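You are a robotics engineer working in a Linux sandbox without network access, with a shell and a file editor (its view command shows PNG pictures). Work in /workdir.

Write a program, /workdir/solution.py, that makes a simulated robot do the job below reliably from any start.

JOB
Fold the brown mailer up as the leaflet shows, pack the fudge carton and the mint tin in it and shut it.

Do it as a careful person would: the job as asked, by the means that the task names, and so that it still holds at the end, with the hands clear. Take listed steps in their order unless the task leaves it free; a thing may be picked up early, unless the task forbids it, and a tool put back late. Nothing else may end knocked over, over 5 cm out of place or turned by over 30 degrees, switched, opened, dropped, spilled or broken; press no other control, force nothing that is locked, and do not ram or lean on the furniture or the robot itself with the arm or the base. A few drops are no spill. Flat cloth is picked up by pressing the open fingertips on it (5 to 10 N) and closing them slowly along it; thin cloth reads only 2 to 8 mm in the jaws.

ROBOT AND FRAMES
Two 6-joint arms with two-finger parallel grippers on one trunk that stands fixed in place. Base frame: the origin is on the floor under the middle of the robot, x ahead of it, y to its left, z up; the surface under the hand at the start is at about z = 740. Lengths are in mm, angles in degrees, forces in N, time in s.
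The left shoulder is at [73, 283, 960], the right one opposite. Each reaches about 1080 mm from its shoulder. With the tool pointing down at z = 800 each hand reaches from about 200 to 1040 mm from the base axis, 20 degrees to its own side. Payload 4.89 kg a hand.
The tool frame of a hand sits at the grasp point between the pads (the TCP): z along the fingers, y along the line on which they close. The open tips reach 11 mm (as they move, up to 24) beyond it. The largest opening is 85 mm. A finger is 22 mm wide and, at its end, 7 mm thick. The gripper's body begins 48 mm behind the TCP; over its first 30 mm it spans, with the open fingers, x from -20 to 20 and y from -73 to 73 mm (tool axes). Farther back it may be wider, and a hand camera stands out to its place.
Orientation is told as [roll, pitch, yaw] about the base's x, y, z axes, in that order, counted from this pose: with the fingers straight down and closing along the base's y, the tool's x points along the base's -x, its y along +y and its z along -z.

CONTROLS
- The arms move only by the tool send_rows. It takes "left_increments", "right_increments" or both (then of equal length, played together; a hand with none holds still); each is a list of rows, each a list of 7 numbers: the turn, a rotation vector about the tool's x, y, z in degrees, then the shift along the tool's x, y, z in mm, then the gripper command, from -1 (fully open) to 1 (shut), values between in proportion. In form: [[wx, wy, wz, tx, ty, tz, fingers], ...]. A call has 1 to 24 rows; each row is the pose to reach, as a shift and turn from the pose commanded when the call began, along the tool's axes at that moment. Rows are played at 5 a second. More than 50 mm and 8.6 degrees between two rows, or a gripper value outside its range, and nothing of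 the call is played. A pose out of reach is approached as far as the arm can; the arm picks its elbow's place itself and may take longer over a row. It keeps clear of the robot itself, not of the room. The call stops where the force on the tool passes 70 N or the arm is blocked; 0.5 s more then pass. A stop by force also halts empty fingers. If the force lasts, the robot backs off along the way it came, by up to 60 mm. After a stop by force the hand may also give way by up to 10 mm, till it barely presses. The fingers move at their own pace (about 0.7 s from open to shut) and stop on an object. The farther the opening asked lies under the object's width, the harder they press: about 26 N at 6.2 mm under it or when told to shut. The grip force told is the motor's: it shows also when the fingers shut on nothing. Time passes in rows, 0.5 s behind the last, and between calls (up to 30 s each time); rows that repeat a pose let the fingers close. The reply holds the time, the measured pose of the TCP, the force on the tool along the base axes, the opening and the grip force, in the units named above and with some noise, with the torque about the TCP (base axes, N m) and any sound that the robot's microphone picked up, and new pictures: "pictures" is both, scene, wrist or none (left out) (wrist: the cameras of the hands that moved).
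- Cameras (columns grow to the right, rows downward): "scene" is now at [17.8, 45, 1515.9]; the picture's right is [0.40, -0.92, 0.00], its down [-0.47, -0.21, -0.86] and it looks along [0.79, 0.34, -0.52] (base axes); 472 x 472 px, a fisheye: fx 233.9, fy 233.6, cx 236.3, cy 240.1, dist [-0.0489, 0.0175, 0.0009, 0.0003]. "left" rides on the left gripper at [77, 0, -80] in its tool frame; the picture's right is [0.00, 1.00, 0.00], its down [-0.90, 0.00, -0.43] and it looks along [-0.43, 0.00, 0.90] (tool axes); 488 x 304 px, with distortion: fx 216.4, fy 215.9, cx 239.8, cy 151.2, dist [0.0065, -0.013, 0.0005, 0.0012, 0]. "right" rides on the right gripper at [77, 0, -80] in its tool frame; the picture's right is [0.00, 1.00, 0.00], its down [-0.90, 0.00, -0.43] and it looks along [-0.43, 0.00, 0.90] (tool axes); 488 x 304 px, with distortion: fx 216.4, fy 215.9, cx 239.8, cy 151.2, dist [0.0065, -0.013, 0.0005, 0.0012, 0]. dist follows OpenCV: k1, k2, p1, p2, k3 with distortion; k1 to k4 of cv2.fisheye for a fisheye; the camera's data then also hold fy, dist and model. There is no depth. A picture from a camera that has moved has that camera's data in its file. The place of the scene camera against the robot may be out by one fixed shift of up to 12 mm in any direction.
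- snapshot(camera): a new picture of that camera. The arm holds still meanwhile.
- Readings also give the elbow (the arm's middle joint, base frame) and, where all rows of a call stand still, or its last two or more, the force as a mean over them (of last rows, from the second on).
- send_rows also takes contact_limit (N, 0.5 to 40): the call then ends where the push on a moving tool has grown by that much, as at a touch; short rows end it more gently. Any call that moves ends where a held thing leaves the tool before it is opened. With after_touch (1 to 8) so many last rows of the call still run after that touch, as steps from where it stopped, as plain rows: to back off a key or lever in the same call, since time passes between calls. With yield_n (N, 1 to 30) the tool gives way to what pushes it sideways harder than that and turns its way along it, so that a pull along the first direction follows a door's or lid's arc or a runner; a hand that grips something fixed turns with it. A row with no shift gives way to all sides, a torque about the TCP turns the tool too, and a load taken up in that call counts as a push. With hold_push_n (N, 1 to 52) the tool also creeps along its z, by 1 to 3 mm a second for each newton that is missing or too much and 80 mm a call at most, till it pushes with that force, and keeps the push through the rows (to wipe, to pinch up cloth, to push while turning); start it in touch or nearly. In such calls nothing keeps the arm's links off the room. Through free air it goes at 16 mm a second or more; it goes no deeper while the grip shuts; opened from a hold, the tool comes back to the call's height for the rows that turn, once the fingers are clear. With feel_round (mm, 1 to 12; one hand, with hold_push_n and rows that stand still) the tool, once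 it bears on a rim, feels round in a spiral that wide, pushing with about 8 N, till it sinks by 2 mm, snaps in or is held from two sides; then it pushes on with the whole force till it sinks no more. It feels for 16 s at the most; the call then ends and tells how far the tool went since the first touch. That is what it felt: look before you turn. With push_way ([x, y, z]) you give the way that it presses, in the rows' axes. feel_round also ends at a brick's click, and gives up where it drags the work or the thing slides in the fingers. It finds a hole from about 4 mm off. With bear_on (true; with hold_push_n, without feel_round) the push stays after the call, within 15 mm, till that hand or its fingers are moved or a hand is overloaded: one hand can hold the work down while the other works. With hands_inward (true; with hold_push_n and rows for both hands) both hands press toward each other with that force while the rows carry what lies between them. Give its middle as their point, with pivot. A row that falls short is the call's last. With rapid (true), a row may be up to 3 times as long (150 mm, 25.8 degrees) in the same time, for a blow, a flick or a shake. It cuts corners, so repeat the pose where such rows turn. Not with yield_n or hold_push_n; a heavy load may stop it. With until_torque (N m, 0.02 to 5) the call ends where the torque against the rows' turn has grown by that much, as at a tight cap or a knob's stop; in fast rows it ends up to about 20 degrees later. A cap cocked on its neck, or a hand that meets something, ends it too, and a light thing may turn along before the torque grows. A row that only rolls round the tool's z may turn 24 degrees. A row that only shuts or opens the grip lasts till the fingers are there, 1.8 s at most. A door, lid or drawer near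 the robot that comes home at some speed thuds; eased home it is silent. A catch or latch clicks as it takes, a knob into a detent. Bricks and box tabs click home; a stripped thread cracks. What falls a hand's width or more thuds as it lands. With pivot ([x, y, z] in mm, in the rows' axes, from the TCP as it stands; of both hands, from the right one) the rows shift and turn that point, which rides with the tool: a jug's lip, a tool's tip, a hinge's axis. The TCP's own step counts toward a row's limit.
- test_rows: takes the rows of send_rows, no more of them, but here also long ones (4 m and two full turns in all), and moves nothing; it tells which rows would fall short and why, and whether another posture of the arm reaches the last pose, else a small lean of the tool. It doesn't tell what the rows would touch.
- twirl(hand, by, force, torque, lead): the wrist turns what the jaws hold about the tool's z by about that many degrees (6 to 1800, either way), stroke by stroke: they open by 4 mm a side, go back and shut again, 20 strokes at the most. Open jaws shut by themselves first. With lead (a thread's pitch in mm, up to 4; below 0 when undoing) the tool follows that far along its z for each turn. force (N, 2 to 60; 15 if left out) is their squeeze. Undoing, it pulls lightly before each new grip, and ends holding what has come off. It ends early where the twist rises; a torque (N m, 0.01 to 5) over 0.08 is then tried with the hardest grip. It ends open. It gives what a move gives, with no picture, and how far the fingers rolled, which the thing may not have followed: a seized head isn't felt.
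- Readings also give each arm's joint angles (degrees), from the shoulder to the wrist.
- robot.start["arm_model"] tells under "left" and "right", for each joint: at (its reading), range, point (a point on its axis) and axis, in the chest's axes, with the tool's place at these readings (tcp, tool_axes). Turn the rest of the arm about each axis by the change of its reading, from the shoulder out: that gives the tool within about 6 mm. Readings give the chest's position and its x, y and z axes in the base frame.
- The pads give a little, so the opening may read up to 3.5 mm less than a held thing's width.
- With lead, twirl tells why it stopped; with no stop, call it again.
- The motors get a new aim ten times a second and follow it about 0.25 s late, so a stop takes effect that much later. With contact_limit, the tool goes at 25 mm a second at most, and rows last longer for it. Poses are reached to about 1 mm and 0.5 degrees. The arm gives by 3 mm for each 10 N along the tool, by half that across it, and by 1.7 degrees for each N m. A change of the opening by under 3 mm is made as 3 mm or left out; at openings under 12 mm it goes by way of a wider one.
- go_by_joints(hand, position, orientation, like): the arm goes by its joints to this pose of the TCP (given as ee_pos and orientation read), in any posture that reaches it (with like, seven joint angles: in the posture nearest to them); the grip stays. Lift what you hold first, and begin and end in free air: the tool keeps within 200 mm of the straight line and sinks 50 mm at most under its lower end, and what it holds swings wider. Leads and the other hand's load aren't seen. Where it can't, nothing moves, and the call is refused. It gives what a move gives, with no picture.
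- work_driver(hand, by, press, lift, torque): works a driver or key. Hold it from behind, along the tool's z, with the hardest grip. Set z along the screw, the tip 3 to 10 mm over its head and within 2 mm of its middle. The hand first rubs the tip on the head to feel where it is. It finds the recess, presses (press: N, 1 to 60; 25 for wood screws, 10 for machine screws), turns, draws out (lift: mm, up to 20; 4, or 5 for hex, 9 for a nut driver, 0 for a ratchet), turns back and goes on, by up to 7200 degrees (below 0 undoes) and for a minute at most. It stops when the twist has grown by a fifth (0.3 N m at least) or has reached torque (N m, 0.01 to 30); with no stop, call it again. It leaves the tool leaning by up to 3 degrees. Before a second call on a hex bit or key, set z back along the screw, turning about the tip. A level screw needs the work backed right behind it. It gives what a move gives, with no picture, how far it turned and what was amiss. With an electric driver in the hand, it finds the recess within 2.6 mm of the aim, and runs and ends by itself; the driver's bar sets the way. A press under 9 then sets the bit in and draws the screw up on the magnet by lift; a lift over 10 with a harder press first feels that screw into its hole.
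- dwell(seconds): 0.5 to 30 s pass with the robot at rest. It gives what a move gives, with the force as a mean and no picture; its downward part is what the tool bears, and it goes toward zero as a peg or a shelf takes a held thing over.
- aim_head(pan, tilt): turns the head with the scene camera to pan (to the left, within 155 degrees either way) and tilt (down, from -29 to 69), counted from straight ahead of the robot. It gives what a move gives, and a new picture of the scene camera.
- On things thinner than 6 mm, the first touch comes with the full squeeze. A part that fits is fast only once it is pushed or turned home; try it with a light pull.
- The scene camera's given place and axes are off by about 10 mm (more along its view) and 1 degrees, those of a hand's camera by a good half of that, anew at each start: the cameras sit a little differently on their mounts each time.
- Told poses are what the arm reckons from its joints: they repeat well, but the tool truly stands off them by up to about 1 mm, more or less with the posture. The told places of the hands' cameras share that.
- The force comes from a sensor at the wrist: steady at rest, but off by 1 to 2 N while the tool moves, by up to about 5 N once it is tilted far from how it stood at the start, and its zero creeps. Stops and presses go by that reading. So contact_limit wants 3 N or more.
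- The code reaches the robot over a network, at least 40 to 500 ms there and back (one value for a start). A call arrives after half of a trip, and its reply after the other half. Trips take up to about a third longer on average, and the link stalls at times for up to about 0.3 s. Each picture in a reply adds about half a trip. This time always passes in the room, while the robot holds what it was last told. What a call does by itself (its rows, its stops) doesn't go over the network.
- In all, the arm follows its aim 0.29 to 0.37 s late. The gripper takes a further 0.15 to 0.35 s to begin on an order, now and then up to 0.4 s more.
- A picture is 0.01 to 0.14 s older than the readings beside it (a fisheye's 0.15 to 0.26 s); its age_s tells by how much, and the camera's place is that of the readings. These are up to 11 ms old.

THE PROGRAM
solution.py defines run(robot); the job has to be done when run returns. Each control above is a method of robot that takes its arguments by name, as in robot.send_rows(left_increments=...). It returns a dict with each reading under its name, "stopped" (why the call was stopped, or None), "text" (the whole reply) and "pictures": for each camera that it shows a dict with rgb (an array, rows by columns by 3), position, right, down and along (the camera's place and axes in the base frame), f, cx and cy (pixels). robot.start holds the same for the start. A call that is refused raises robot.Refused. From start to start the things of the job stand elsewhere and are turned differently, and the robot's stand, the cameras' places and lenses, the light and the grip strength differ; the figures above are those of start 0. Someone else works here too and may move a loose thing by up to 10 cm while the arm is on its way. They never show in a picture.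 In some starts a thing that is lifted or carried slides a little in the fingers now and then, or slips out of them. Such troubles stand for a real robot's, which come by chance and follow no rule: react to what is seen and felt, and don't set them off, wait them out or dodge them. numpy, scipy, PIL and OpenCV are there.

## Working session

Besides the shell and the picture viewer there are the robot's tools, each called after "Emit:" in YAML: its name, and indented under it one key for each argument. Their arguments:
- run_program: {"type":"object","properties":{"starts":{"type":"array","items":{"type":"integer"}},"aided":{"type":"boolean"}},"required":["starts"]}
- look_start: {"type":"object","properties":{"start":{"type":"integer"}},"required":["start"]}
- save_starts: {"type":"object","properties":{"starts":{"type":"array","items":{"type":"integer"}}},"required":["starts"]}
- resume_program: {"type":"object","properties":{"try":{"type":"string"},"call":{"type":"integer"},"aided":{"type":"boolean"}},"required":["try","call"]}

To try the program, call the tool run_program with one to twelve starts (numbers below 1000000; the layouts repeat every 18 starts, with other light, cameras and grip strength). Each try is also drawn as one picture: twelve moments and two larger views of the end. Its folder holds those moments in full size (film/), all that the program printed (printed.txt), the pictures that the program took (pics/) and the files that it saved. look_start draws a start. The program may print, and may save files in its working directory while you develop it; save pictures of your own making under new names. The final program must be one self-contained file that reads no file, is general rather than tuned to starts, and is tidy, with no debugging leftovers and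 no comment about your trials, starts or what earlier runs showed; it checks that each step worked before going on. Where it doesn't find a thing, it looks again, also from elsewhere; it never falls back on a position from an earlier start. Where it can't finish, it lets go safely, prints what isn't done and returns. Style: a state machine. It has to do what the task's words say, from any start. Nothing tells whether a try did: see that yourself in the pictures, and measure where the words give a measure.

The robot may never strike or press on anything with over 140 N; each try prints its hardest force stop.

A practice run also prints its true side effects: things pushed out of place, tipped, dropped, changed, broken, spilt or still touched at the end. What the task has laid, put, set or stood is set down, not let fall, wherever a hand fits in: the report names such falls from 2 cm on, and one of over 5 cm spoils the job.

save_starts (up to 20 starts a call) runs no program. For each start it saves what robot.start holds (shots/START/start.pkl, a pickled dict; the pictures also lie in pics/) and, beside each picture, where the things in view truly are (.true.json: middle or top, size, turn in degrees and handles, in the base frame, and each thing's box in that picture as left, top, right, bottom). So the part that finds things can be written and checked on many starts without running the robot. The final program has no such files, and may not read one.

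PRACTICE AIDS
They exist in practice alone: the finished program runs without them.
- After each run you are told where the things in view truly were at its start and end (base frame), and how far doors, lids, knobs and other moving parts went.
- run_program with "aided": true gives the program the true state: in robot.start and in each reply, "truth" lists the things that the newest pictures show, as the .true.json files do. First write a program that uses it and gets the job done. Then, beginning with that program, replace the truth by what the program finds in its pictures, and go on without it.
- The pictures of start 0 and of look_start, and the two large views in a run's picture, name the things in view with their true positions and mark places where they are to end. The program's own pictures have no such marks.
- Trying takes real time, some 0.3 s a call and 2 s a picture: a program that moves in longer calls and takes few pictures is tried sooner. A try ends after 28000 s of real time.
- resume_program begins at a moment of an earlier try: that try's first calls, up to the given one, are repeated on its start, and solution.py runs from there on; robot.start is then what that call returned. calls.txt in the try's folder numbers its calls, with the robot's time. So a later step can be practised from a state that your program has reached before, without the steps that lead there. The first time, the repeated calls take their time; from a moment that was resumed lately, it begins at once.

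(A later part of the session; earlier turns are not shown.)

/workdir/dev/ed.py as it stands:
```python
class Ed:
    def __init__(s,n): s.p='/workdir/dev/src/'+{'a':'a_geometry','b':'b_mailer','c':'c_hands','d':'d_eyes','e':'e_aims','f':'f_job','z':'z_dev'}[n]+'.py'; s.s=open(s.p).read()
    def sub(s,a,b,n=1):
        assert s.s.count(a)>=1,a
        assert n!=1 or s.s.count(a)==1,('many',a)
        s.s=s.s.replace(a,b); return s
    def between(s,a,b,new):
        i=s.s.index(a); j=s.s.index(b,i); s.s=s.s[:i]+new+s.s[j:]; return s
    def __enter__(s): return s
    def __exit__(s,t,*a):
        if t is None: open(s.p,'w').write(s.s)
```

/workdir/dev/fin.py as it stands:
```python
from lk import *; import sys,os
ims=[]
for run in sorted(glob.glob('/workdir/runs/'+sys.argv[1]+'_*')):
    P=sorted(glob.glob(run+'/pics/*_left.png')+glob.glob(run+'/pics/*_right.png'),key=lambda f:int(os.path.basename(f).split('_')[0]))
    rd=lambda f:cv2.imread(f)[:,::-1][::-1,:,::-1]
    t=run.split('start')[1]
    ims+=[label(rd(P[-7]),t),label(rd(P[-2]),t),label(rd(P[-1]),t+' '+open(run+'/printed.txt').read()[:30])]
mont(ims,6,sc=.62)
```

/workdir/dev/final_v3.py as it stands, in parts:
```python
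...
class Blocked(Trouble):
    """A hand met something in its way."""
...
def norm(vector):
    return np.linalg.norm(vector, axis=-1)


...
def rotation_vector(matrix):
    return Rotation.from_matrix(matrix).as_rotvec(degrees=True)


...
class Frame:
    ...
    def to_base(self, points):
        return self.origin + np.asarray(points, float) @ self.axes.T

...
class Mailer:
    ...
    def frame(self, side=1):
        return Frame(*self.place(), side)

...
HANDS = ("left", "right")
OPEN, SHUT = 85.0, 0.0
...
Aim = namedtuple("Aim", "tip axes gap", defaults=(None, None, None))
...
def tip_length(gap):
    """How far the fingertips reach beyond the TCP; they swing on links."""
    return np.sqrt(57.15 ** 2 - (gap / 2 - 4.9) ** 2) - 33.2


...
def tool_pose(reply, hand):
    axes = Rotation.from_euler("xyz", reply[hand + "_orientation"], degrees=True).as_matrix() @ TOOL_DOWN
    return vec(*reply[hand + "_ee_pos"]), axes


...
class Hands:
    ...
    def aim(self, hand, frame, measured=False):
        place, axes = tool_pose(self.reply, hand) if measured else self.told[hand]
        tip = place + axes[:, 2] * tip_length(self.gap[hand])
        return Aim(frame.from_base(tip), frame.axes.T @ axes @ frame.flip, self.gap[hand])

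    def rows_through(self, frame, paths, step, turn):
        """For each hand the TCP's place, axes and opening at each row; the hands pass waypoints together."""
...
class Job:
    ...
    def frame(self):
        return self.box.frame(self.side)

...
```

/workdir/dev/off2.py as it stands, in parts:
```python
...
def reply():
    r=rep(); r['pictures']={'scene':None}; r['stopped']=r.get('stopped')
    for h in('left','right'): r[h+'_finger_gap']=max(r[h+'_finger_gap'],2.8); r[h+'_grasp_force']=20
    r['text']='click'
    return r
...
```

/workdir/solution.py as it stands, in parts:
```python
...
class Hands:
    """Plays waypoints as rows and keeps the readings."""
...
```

```bash
cd /workdir/dev; cat > spy.py <<'E'


_call = Hands.call
_n = [0]
def call(self, control, **a):
    _n[0] += 1
    try: r = _call(self, control, **a)
    except Exception as e:
        print(_n[0], 'REFUSED', {k: np.round(v[:2], 1).tolist() for k, v in a.items() if 'incr' in k}); raise
    ex = [l[:330] for l in r['text'].split('\n') if 'short' in l or 'reach' in l or 'posture' in l]
    if ex or r['stopped'] and 'left the tool' not in r['stopped'] and 'as was asked' not in r['stopped']:
        h = [k[:-11] for k in a if 'incr' in k]
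        print(_n[0], [len(v) for k, v in a.items() if 'incr' in k], r['stopped'], ex, [(x, r[x + '_ee_pos'], r[x + '_orientation'], r[x + '_joint angles'], r[x + '_contact_force']) for x in h])
    return r
Hands.call = call
E
cat final_v3.py spy.py > ../solution.py
```

```text
(no output)
```

Emit:
run_program:
  starts: [77019]

```text
start 77019: the program ran to its end; ended at 1021 s after 350 calls; force stops 0; side effects: none; picture: runs/059_start77019/film.png
truly, at the start (base frame, mm): brown mailer middle [879.0, 77.0, 741.0], turned 45.0 degrees; fudge carton middle [953.0, 312.0, 749.0], turned 136.0 degrees; brown mailer inside top [876.0, 80.0, 743.0], turned 45.0 degrees; mint tin middle [807.0, -152.0, 749.0], turned -21.0 degrees; brown mailer tuck flap middle [708.0, 251.0, 741.0], turned to -0.0 degrees (shut 90.0, open 0.0); brown mailer left lid wing middle [692.0, 126.0, 741.0], turned to 0.0 degrees (shut 90.0, open 0.0); brown mailer lid middle [763.0, 195.0, 741.0], turned to -0.0 degrees (shut 90.0, open 0.0); brown mailer right lid wing middle [832.0, 265.0, 741.0], turned to 0.0 degrees (shut 90.0, open 0.0); brown mailer left back ear middle [744.0, 60.0, 741.0], turned to 0.0 degrees (shut 90.0, open 0.0); brown mailer back wall middle [820.0, 137.0, 741.0], turned to -0.0 degrees (shut 90.0, open 0.0); brown mailer left inner wall middle [748.0, -51.0, 741.0], turned to 0.0 degrees (shut 90.0, open 0.0); brown mailer left wall top middle [771.0, -28.0, 741.0], turned to 0.0 degrees (shut 90.0, open 0.0); brown mailer right back ear middle [898.0, 212.0, 741.0], turned to 0.0 degrees (shut 90.0, open 0.0); brown mailer left outer wall middle [795.0, -5.0, 741.0], turned to -0.0 degrees (shut 90.0, open 0.0); brown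 mailer left front ear middle [859.0, -57.0, 741.0], turned to -0.0 degrees (shut 90.0, open 0.0)
truly, at the end (base frame, mm): brown mailer middle [715.0, 0.0, 741.0], turned -90.0 degrees; fudge carton middle [747.0, 1.0, 752.0], turned 90.0 degrees; brown mailer inside top [719.0, 0.0, 743.0], turned -90.0 degrees; mint tin middle [697.0, 0.0, 752.0], turned -90.0 degrees
truly, parts that move: brown mailer tuck flap turns from 90 (shut) to 0 (open) degrees: -0 at the start, -0.6 to 110.5 on the way, 88.3 at the end; brown mailer left lid wing turns from 90 (shut) to 0 (open) degrees: 0 at the start, -0.2 to 164.9 on the way, 97.1 at the end; brown mailer lid turns from 90 (shut) to 0 (open) degrees: -0 at the start, -17.6 to 91.3 on the way, 91.3 at the end; brown mailer right lid wing turns from 90 (shut) to 0 (open) degrees: 0 at the start, -0.3 to 160.5 on the way, 92.9 at the end; brown mailer left back ear turns from 90 (shut) to 0 (open) degrees: 0 at the start, -12.4 to 164.3 on the way, 89.5 at the end; brown mailer back wall turns from 90 (shut) to 0 (open) degrees: -0 at the start, -0 to 142.1 on the way, 91.3 at the end; brown mailer left inner wall turns from 90 (shut) to 0 (open) degrees: 0 at the start, 0 to 118.7 on the way, 93.6 at the end; brown mailer left wall top turns from 90 (shut) to 0 (open) degrees: 0 at the start, 0 to 88.6 on the way, 85.7 at the end
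```

```bash
cd /workdir/dev; cat ../runs/059_start77019/printed.txt | cut -c1-600 | head; cat > ../solution.py <<'E'
def run(robot):
    print(robot.start["stopped"] if "stopped" in robot.start else "", robot.start["text"][:1500])
E
```

```text
(no output)
```

Emit:
resume_program:
  try: "058_start77019"
  call: 224

```text
start 77019: the program ran to its end; ended at 637 s after 0 calls; force stops 0; side effects: gran mailer front is still touched; picture: runs/060_start77019/film.png
truly, at the start (base frame, mm): brown mailer middle [879.0, 77.0, 741.0], turned 45.0 degrees; fudge carton middle [953.0, 312.0, 749.0], turned 136.0 degrees; brown mailer inside top [876.0, 80.0, 743.0], turned 45.0 degrees; mint tin middle [807.0, -152.0, 749.0], turned -21.0 degrees; brown mailer tuck flap middle [708.0, 251.0, 741.0], turned to -0.0 degrees (shut 90.0, open 0.0); brown mailer left lid wing middle [692.0, 126.0, 741.0], turned to 0.0 degrees (shut 90.0, open 0.0); brown mailer lid middle [763.0, 195.0, 741.0], turned to -0.0 degrees (shut 90.0, open 0.0); brown mailer right lid wing middle [832.0, 265.0, 741.0], turned to 0.0 degrees (shut 90.0, open 0.0); brown mailer left back ear middle [744.0, 60.0, 741.0], turned to 0.0 degrees (shut 90.0, open 0.0); brown mailer back wall middle [820.0, 137.0, 741.0], turned to -0.0 degrees (shut 90.0, open 0.0); brown mailer left inner wall middle [748.0, -51.0, 741.0], turned to 0.0 degrees (shut 90.0, open 0.0); brown mailer left wall top middle [771.0, -28.0, 741.0], turned to 0.0 degrees (shut 90.0, open 0.0); brown mailer right back ear middle [898.0, 212.0, 741.0], turned to 0.0 degrees (shut 90.0, open 0.0); brown mailer left outer wall middle [795.0, -5.0, 741.0], turned to -0.0 degrees (shut 90.0, open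 0.0); brown mailer left front ear middle [859.0, -57.0, 741.0], turned to -0.0 degrees (shut 90.0, open 0.0)
truly, at the end (base frame, mm): brown mailer middle [713.0, -2.0, 743.0], turned -89.0 degrees; fudge carton middle [786.0, 428.0, 749.0], turned -180.0 degrees; brown mailer inside top [717.0, -2.0, 744.0], turned -89.0 degrees; mint tin middle [785.0, -372.0, 749.0], turned 0.0 degrees; brown mailer right inner wall middle [715.0, -83.0, 774.0], turned to 102.0 degrees (shut 90.0, open 0.0); brown mailer right outer wall middle [715.0, -90.0, 772.0], turned to 89.6 degrees (shut 90.0, open 0.0); brown mailer right wall top middle [714.0, -87.0, 802.0], turned to 77.1 degrees (shut 90.0, open 0.0); brown mailer right back ear middle [746.0, -86.0, 772.0], turned to 89.5 degrees (shut 90.0, open 0.0); brown mailer right front ear middle [684.0, -88.0, 771.0], turned to 89.5 degrees (shut 90.0, open 0.0); brown mailer front wall middle [658.0, -3.0, 771.0], turned to 88.0 degrees (shut 90.0, open 0.0); brown mailer left front ear middle [680.0, 83.0, 772.0], turned to 89.5 degrees (shut 90.0, open 0.0); brown mailer left inner wall middle [711.0, 79.0, 773.0], turned to 92.0 degrees (shut 90.0, open 0.0); brown mailer left wall top middle [711.0, 83.0, 802.0], turned to 87.3 degrees (shut 90.0, open 0.0); brown mailer left outer wall middle [711.0, 87.0, 773.0], turned to 89.5 degrees (shut 90.0, open 0.0); brown mailer right lid wing middle [776.0, -99.0, 855.0], turned to 0.1 degrees (shut 90.0, open 0.0); brown mailer left back ear middle [742.0, 84.0, 772.0], turned to 89.4 degrees (shut 90.0, open 0.0)
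truly, parts that move: brown mailer tuck flap turns from 90 (shut) to 0 (open) degrees: -0 at the start, -0.7 to -0 on the way, -0.6 at the end; brown mailer left lid wing turns from 90 (shut) to 0 (open) degrees: 0 at the start, 0 to 0.1 on the way, 0.1 at the end; brown mailer lid turns from 90 (shut) to 0 (open) degrees: -0 at the start, -16.7 to 0.7 on the way, -4.6 at the end; brown mailer right lid wing turns from 90 (shut) to 0 (open) degrees: 0 at the start, 0 to 0.1 on the way, 0.1 at the end; brown mailer left back ear turns from 90 (shut) to 0 (open) degrees: 0 at the start, -12.4 to 163.3 on the way, 89.4 at the end; brown mailer back wall turns from 90 (shut) to 0 (open) degrees: -0 at the start, -0 to 142.1 on the way, 87.9 at the end; brown mailer left inner wall turns from 90 (shut) to 0 (open) degrees: 0 at the start, 0 to 117.1 on the way, 92 at the end; brown mailer left wall top turns from 90 (shut) to 0 (open) degrees: 0 at the start, 0 to 88 on the way, 87.3 at the end
stopped in row 10 (right hand): the held thing left the tool; the commanded pose is now the measured one time: 636.5
left_ee_pos: [655.9, 40.5, 791.1]
left_orientation: [2.8, -17.7, -89.7]
left_contact_force: [0.5, -0.2, 0.1]
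left_moment: [0.03, 0.13, -0.01]
left_finger_gap: 2.8
left_grasp_force: 24.9
left_joint angles: [15.9, 39.7, 0.0, 95.7, 143.3, 73.9, -72.2]
left_elbow: [319.1, 339.0, 1287.0]
right_ee_pos: [720.6, -85.8, 785.9]
right_orientation: [-0.1, -30.9, 1.0]
right_contact_force: [0.4, 0.6, -0.9]
right_moment: [-0.11, -0.05, -0.03]
right_finger_gap: 14.4
right_grasp_force: 0.1
right_joint angles: [19.5, 44.8, 0.0, 99.3, 173.5, 99.5, 16.1]
right_elbow: [340.0, -313.0, 1262.1]
right joints allow a turn about the tool's z of: [160.0, -190.0]
chest position: [-0.0, 0.1, 960.0]
chest axes: [[1.0, 0.0, 0.0], [0.0, 1.0, 0.0], [0.0, 0.0, 1.0]]
head pan, tilt: [0.0, 45.1]
stopped in row 10 (right hand): the held thing left the tool; the commanded pose is now the measured one
```

```bash
cd /workdir/dev; cat > /tmp/e.py <<'E'
from ed import Ed
with Ed('c') as e:
    e.sub('''TOOL_DOWN = np.diag''','''STEP, TURN, ROWS = 40, 8, 24                        # the longest row and the longest call
TOOL_DOWN = np.diag''')
    e.sub('''def hand_parts(reply, hand):''','''def pose_for(aim, frame):
    """The TCP's place and axes in the base frame."""
    axes = frame.axes @ aim.axes @ frame.flip
    return frame.to_base(aim.tip) - axes[:, 2] * tip_length(aim.gap), axes


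def hand_parts(reply, hand):''')
    e.sub('''"""For each hand the TCP's place, axes and opening at each row; the hands pass waypoints together."""''','''"""For each hand the aim of each row; the hands pass their waypoints together."""''')
    e.between('''                for t in np.arange(1, count + 1) / count:''','''# ---------------------------------------------------------------------------- where''' if False else '''            lost = "left the tool" in stopped''','''                rows[hand] += [Aim(start.tip + (goal.tip - start.tip) * t, frame.axes.T @ course(t) @ frame.flip,
                                   float(start.gap + (goal.gap - start.gap) * t))
                               for t in np.arange(1, count + 1) / count]
        return rows

    def increment(self, hand, frame, aim):
        (told_place, told_axes), (place, axes) = self.told[hand], pose_for(aim, frame)
        shift = (place - told_place) @ told_axes
        return [*rotation_vector(told_axes.T @ axes).tolist(), *shift.tolist(), 1 - 2 * aim.gap / OPEN]

    def play(self, frame, rows, touch):
        """Send the first rows in one call. Gives how many were played, and why the call was stopped or None."""
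        arguments = {hand + "_increments": [self.increment(hand, frame, aim) for aim in aims[:ROWS]]
                     for hand, aims in rows.items()}
        played = min(map(len, arguments.values()))
        if touch:
            arguments["contact_limit"] = touch
        stopped = self.call("send_rows", **arguments)["stopped"]
        if stopped:
            found = re.search(r"row (\\d+)", stopped)
            played = min(max(int(found.group(1)), 1), played) if found else 1
            self.told = {hand: tool_pose(self.reply, hand) for hand in HANDS}
        for hand, aims in rows.items():
            short = stopped or hand + " hand out of reach" in self.reply["text"]
            self.told[hand] = tool_pose(self.reply, hand) if short else pose_for(aims[played - 1], frame)
            self.gap[hand] = aims[played - 1].gap
        return played, stopped

    def move(self, frame, paths, step=STEP, turn=TURN, touch=None, carrying=False):
        """Follow the paths at so many mm and degrees a row. False: a touch or a lost load ended it early."""
        rows = self.rows_through(frame, paths, step, turn)
        while any(rows.values()):
            played, stopped = self.play(frame, rows, touch)
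#CUT''')
    i=e.s.index('#CUT'); j=e.s.index('        return True\n',i)
    e.s=e.s[:i]+'''            lost = stopped and "left the tool" in stopped
            if (lost and carrying) or (stopped and touch and not lost):
                return False
            if stopped and not lost:
                raise Blocked(stopped)
            # A hand that was stopped lags behind its rows, so the rest is laid out anew from where it is.
            rows = self.rows_through(frame, {hand: aims[played:] for hand, aims in rows.items()}, STEP, TURN)
'''+e.s[j:]
E
PYTHONPATH=. python3 /tmp/e.py; ./bd final; awk 'length>120{print FNR": "length}' ../solution.py; sed -n '/def rows_through/,/return True/p' ../solution.py
cat > tmove.py <<'E'
import numpy as np,pickle
from scipy.spatial.transform import Rotation as R
def load(f): G={}; exec(open(f).read(),G); return G
class Refused(Exception): pass
class Fake:
    """plays rows; may stop in a given row with a lag of two rows"""
    def __init__(s,G,stop):
        s.G=G; s.start=pickle.load(open('/workdir/shots/500/start.pkl','rb')); s.r=dict(s.start); s.stop=stop; s.log=[]
    def send_rows(s,contact_limit=None,**a):
        stopped=None
        for k,rows in a.items():
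            h=k[:-11]; p,A=s.G['tool_pose'](s.r,h); rows=np.array(rows); s.log.append(rows); assert 1<=len(rows)<=24
            Z=np.vstack([np.zeros(7),rows]); Q=R.from_rotvec(Z[:,:3],degrees=True)
            if np.degrees((Q[:-1].inv()*Q[1:]).magnitude()).max()>8.6 or np.linalg.norm(np.diff(Z[:,3:6],axis=0),axis=1).max()>50: raise Refused()
            n=len(rows)
            if s.stop and n>=s.stop: n=max(s.stop-2,0); stopped='stopped in row %d (right hand): the held thing left the tool'%s.stop
            s.r[h+'_ee_pos']=p+A@Z[n,3:6]; s.r[h+'_orientation']=R.from_matrix(A@Q[n].as_matrix()@s.G['TOOL_DOWN']).as_euler('xyz',degrees=True)
        if stopped: s.stop=0
        return {**s.r,'stopped':stopped,'text':''}
old,new=load('final_v3.py'),load('../solution.py'); rng=np.random.default_rng(0); worst=0; ref={'old':0,'new':0}; end=0; differ=0
for t in range(300):
    spec=[[(rng.uniform(-200,200,3)+(0,0,250),rng.uniform(-180,180),rng.uniform(0,50),rng.uniform(-180,180),rng.uniform(0,85)) for _ in range(rng.integers(1,4))] for _ in range(rng.integers(1,3))]
    side,step,turn,stop=rng.choice([-1,1]),rng.choice([8,20,40]),rng.choice([4,8]),int(rng.integers(1,20)); logs={}
    for st in (0,stop):
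        for name,G in (('old',old),('new',new)):
            f=Fake(G,st); H=G['Hands'](f); fr=G['Frame'](650,0,-80,side)
            paths={h:[G['Aim'](p,G['pointing'](c,l,w),g) for p,c,l,w,g in sp]+[G['STAY']] for h,sp in zip(('left','right'),spec)}
            try: assert H.move(fr,paths,step=step,turn=turn)
            except Refused: ref[name]+=1; continue
            logs[name,st]=np.vstack(f.log)
            if name=='new': end=max(end,*(np.abs(H.aim(h,fr,True).tip-p[-2].tip).max() for h,p in paths.items()))
    if ('old',0) in logs:
        if logs['old',0].shape!=logs['new',0].shape: differ+=1
        else: worst=max(worst,np.abs(logs['old',0]-logs['new',0]).max())
print('refusals',ref,'row difference without stops',worst,'other row counts',differ,'end error',end)
E
python3 tmove.py
```

```text
    def rows_through(self, frame, paths, step, turn):
        """For each hand the aim of each row; the hands pass their waypoints together."""
        at = {hand: self.aim(hand, frame) for hand in paths}
        rows = {hand: [] for hand in paths}
        for index in range(max(len(path) for path in paths.values())):
            legs, count = {}, 1
            for hand, path in paths.items():
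                given = path[min(index, len(path) - 1)]
                goal = Aim(*(old if new is None else np.array(new, float) for old, new in zip(at[hand], given)))
                size, course = turning(*(frame.axes @ aim.axes @ frame.flip for aim in (at[hand], goal)), hand)
                count = max(count, int(np.ceil(max(norm(goal.tip - at[hand].tip) / step, size / turn) - 1e-6)))
                legs[hand] = (at[hand], goal, course)
                at[hand] = goal
            for hand, (start, goal, course) in legs.items():
                rows[hand] += [Aim(start.tip + (goal.tip - start.tip) * t, frame.axes.T @ course(t) @ frame.flip,
                                   float(start.gap + (goal.gap - start.gap) * t))
                               for t in np.arange(1, count + 1) / count]
        return rows

    def increment(self, hand, frame, aim):
        (told_place, told_axes), (place, axes) = self.told[hand], pose_for(aim, frame)
        shift = (place - told_place) @ told_axes
        return [*rotation_vector(told_axes.T @ axes).tolist(), *shift.tolist(), 1 - 2 * aim.gap / OPEN]

    def play(self, frame, rows, touch):
        """Send the first rows in one call. Gives how many were played, and why the call was stopped or None."""
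        arguments = {hand + "_increments": [self.increment(hand, frame, aim) for aim in aims[:ROWS]]
                     for hand, aims in rows.items()}
        played = min(map(len, arguments.values()))
        if touch:
            arguments["contact_limit"] = touch
        stopped = self.call("send_rows", **arguments)["stopped"]
        if stopped:
            found = re.search(r"row (\d+)", stopped)
            played = min(max(int(found.group(1)), 1), played) if found else 1
            self.told = {hand: tool_pose(self.reply, hand) for hand in HANDS}
        for hand, aims in rows.items():
            short = stopped or hand + " hand out of reach" in self.reply["text"]
            self.told[hand] = tool_pose(self.reply, hand) if short else pose_for(aims[played - 1], frame)
            self.gap[hand] = aims[played - 1].gap
        return played, stopped

    def move(self, frame, paths, step=STEP, turn=TURN, touch=None, carrying=False):
        """Follow the paths at so many mm and degrees a row. False: a touch or a lost load ended it early."""
        rows = self.rows_through(frame, paths, step, turn)
        while any(rows.values()):
            played, stopped = self.play(frame, rows, touch)
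            lost = stopped and "left the tool" in stopped
            if (lost and carrying) or (stopped and touch and not lost):
                return False
            if stopped and not lost:
                raise Blocked(stopped)
            # A hand that was stopped lags behind its rows, so the rest is laid out anew from where it is.
            rows = self.rows_through(frame, {hand: aims[played:] for hand, aims in rows.items()}, STEP, TURN)
        return True
refusals {'old': 206, 'new': 0} row difference without stops 2.4158453015843406e-13 other row counts 0 end error 26.483556314577186
```

```bash
cd /workdir/dev; cat > /tmp/e.py <<'E'
from ed import Ed
with Ed('c') as e:
    e.between('''            lost = stopped and "left''','''            # A hand that was stopped''','''            if stopped:
                lost = "left the tool" in stopped
                if not (lost or touch):
                    raise Blocked(stopped)
                if carrying or not lost:
                    return False
''')
E
PYTHONPATH=. python3 /tmp/e.py; ./bd final; python3 tmove.py; grep -c "DEV\|spy" ../solution.py; rm -rf src_v4; cp -r src src_v4; cp ../solution.py final_v4.py; python3 fin.py 058
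```

```text
refusals {'old': 206, 'new': 0} row difference without stops 2.4158453015843406e-13 other row counts 0 end error 26.483556314577186
0
```

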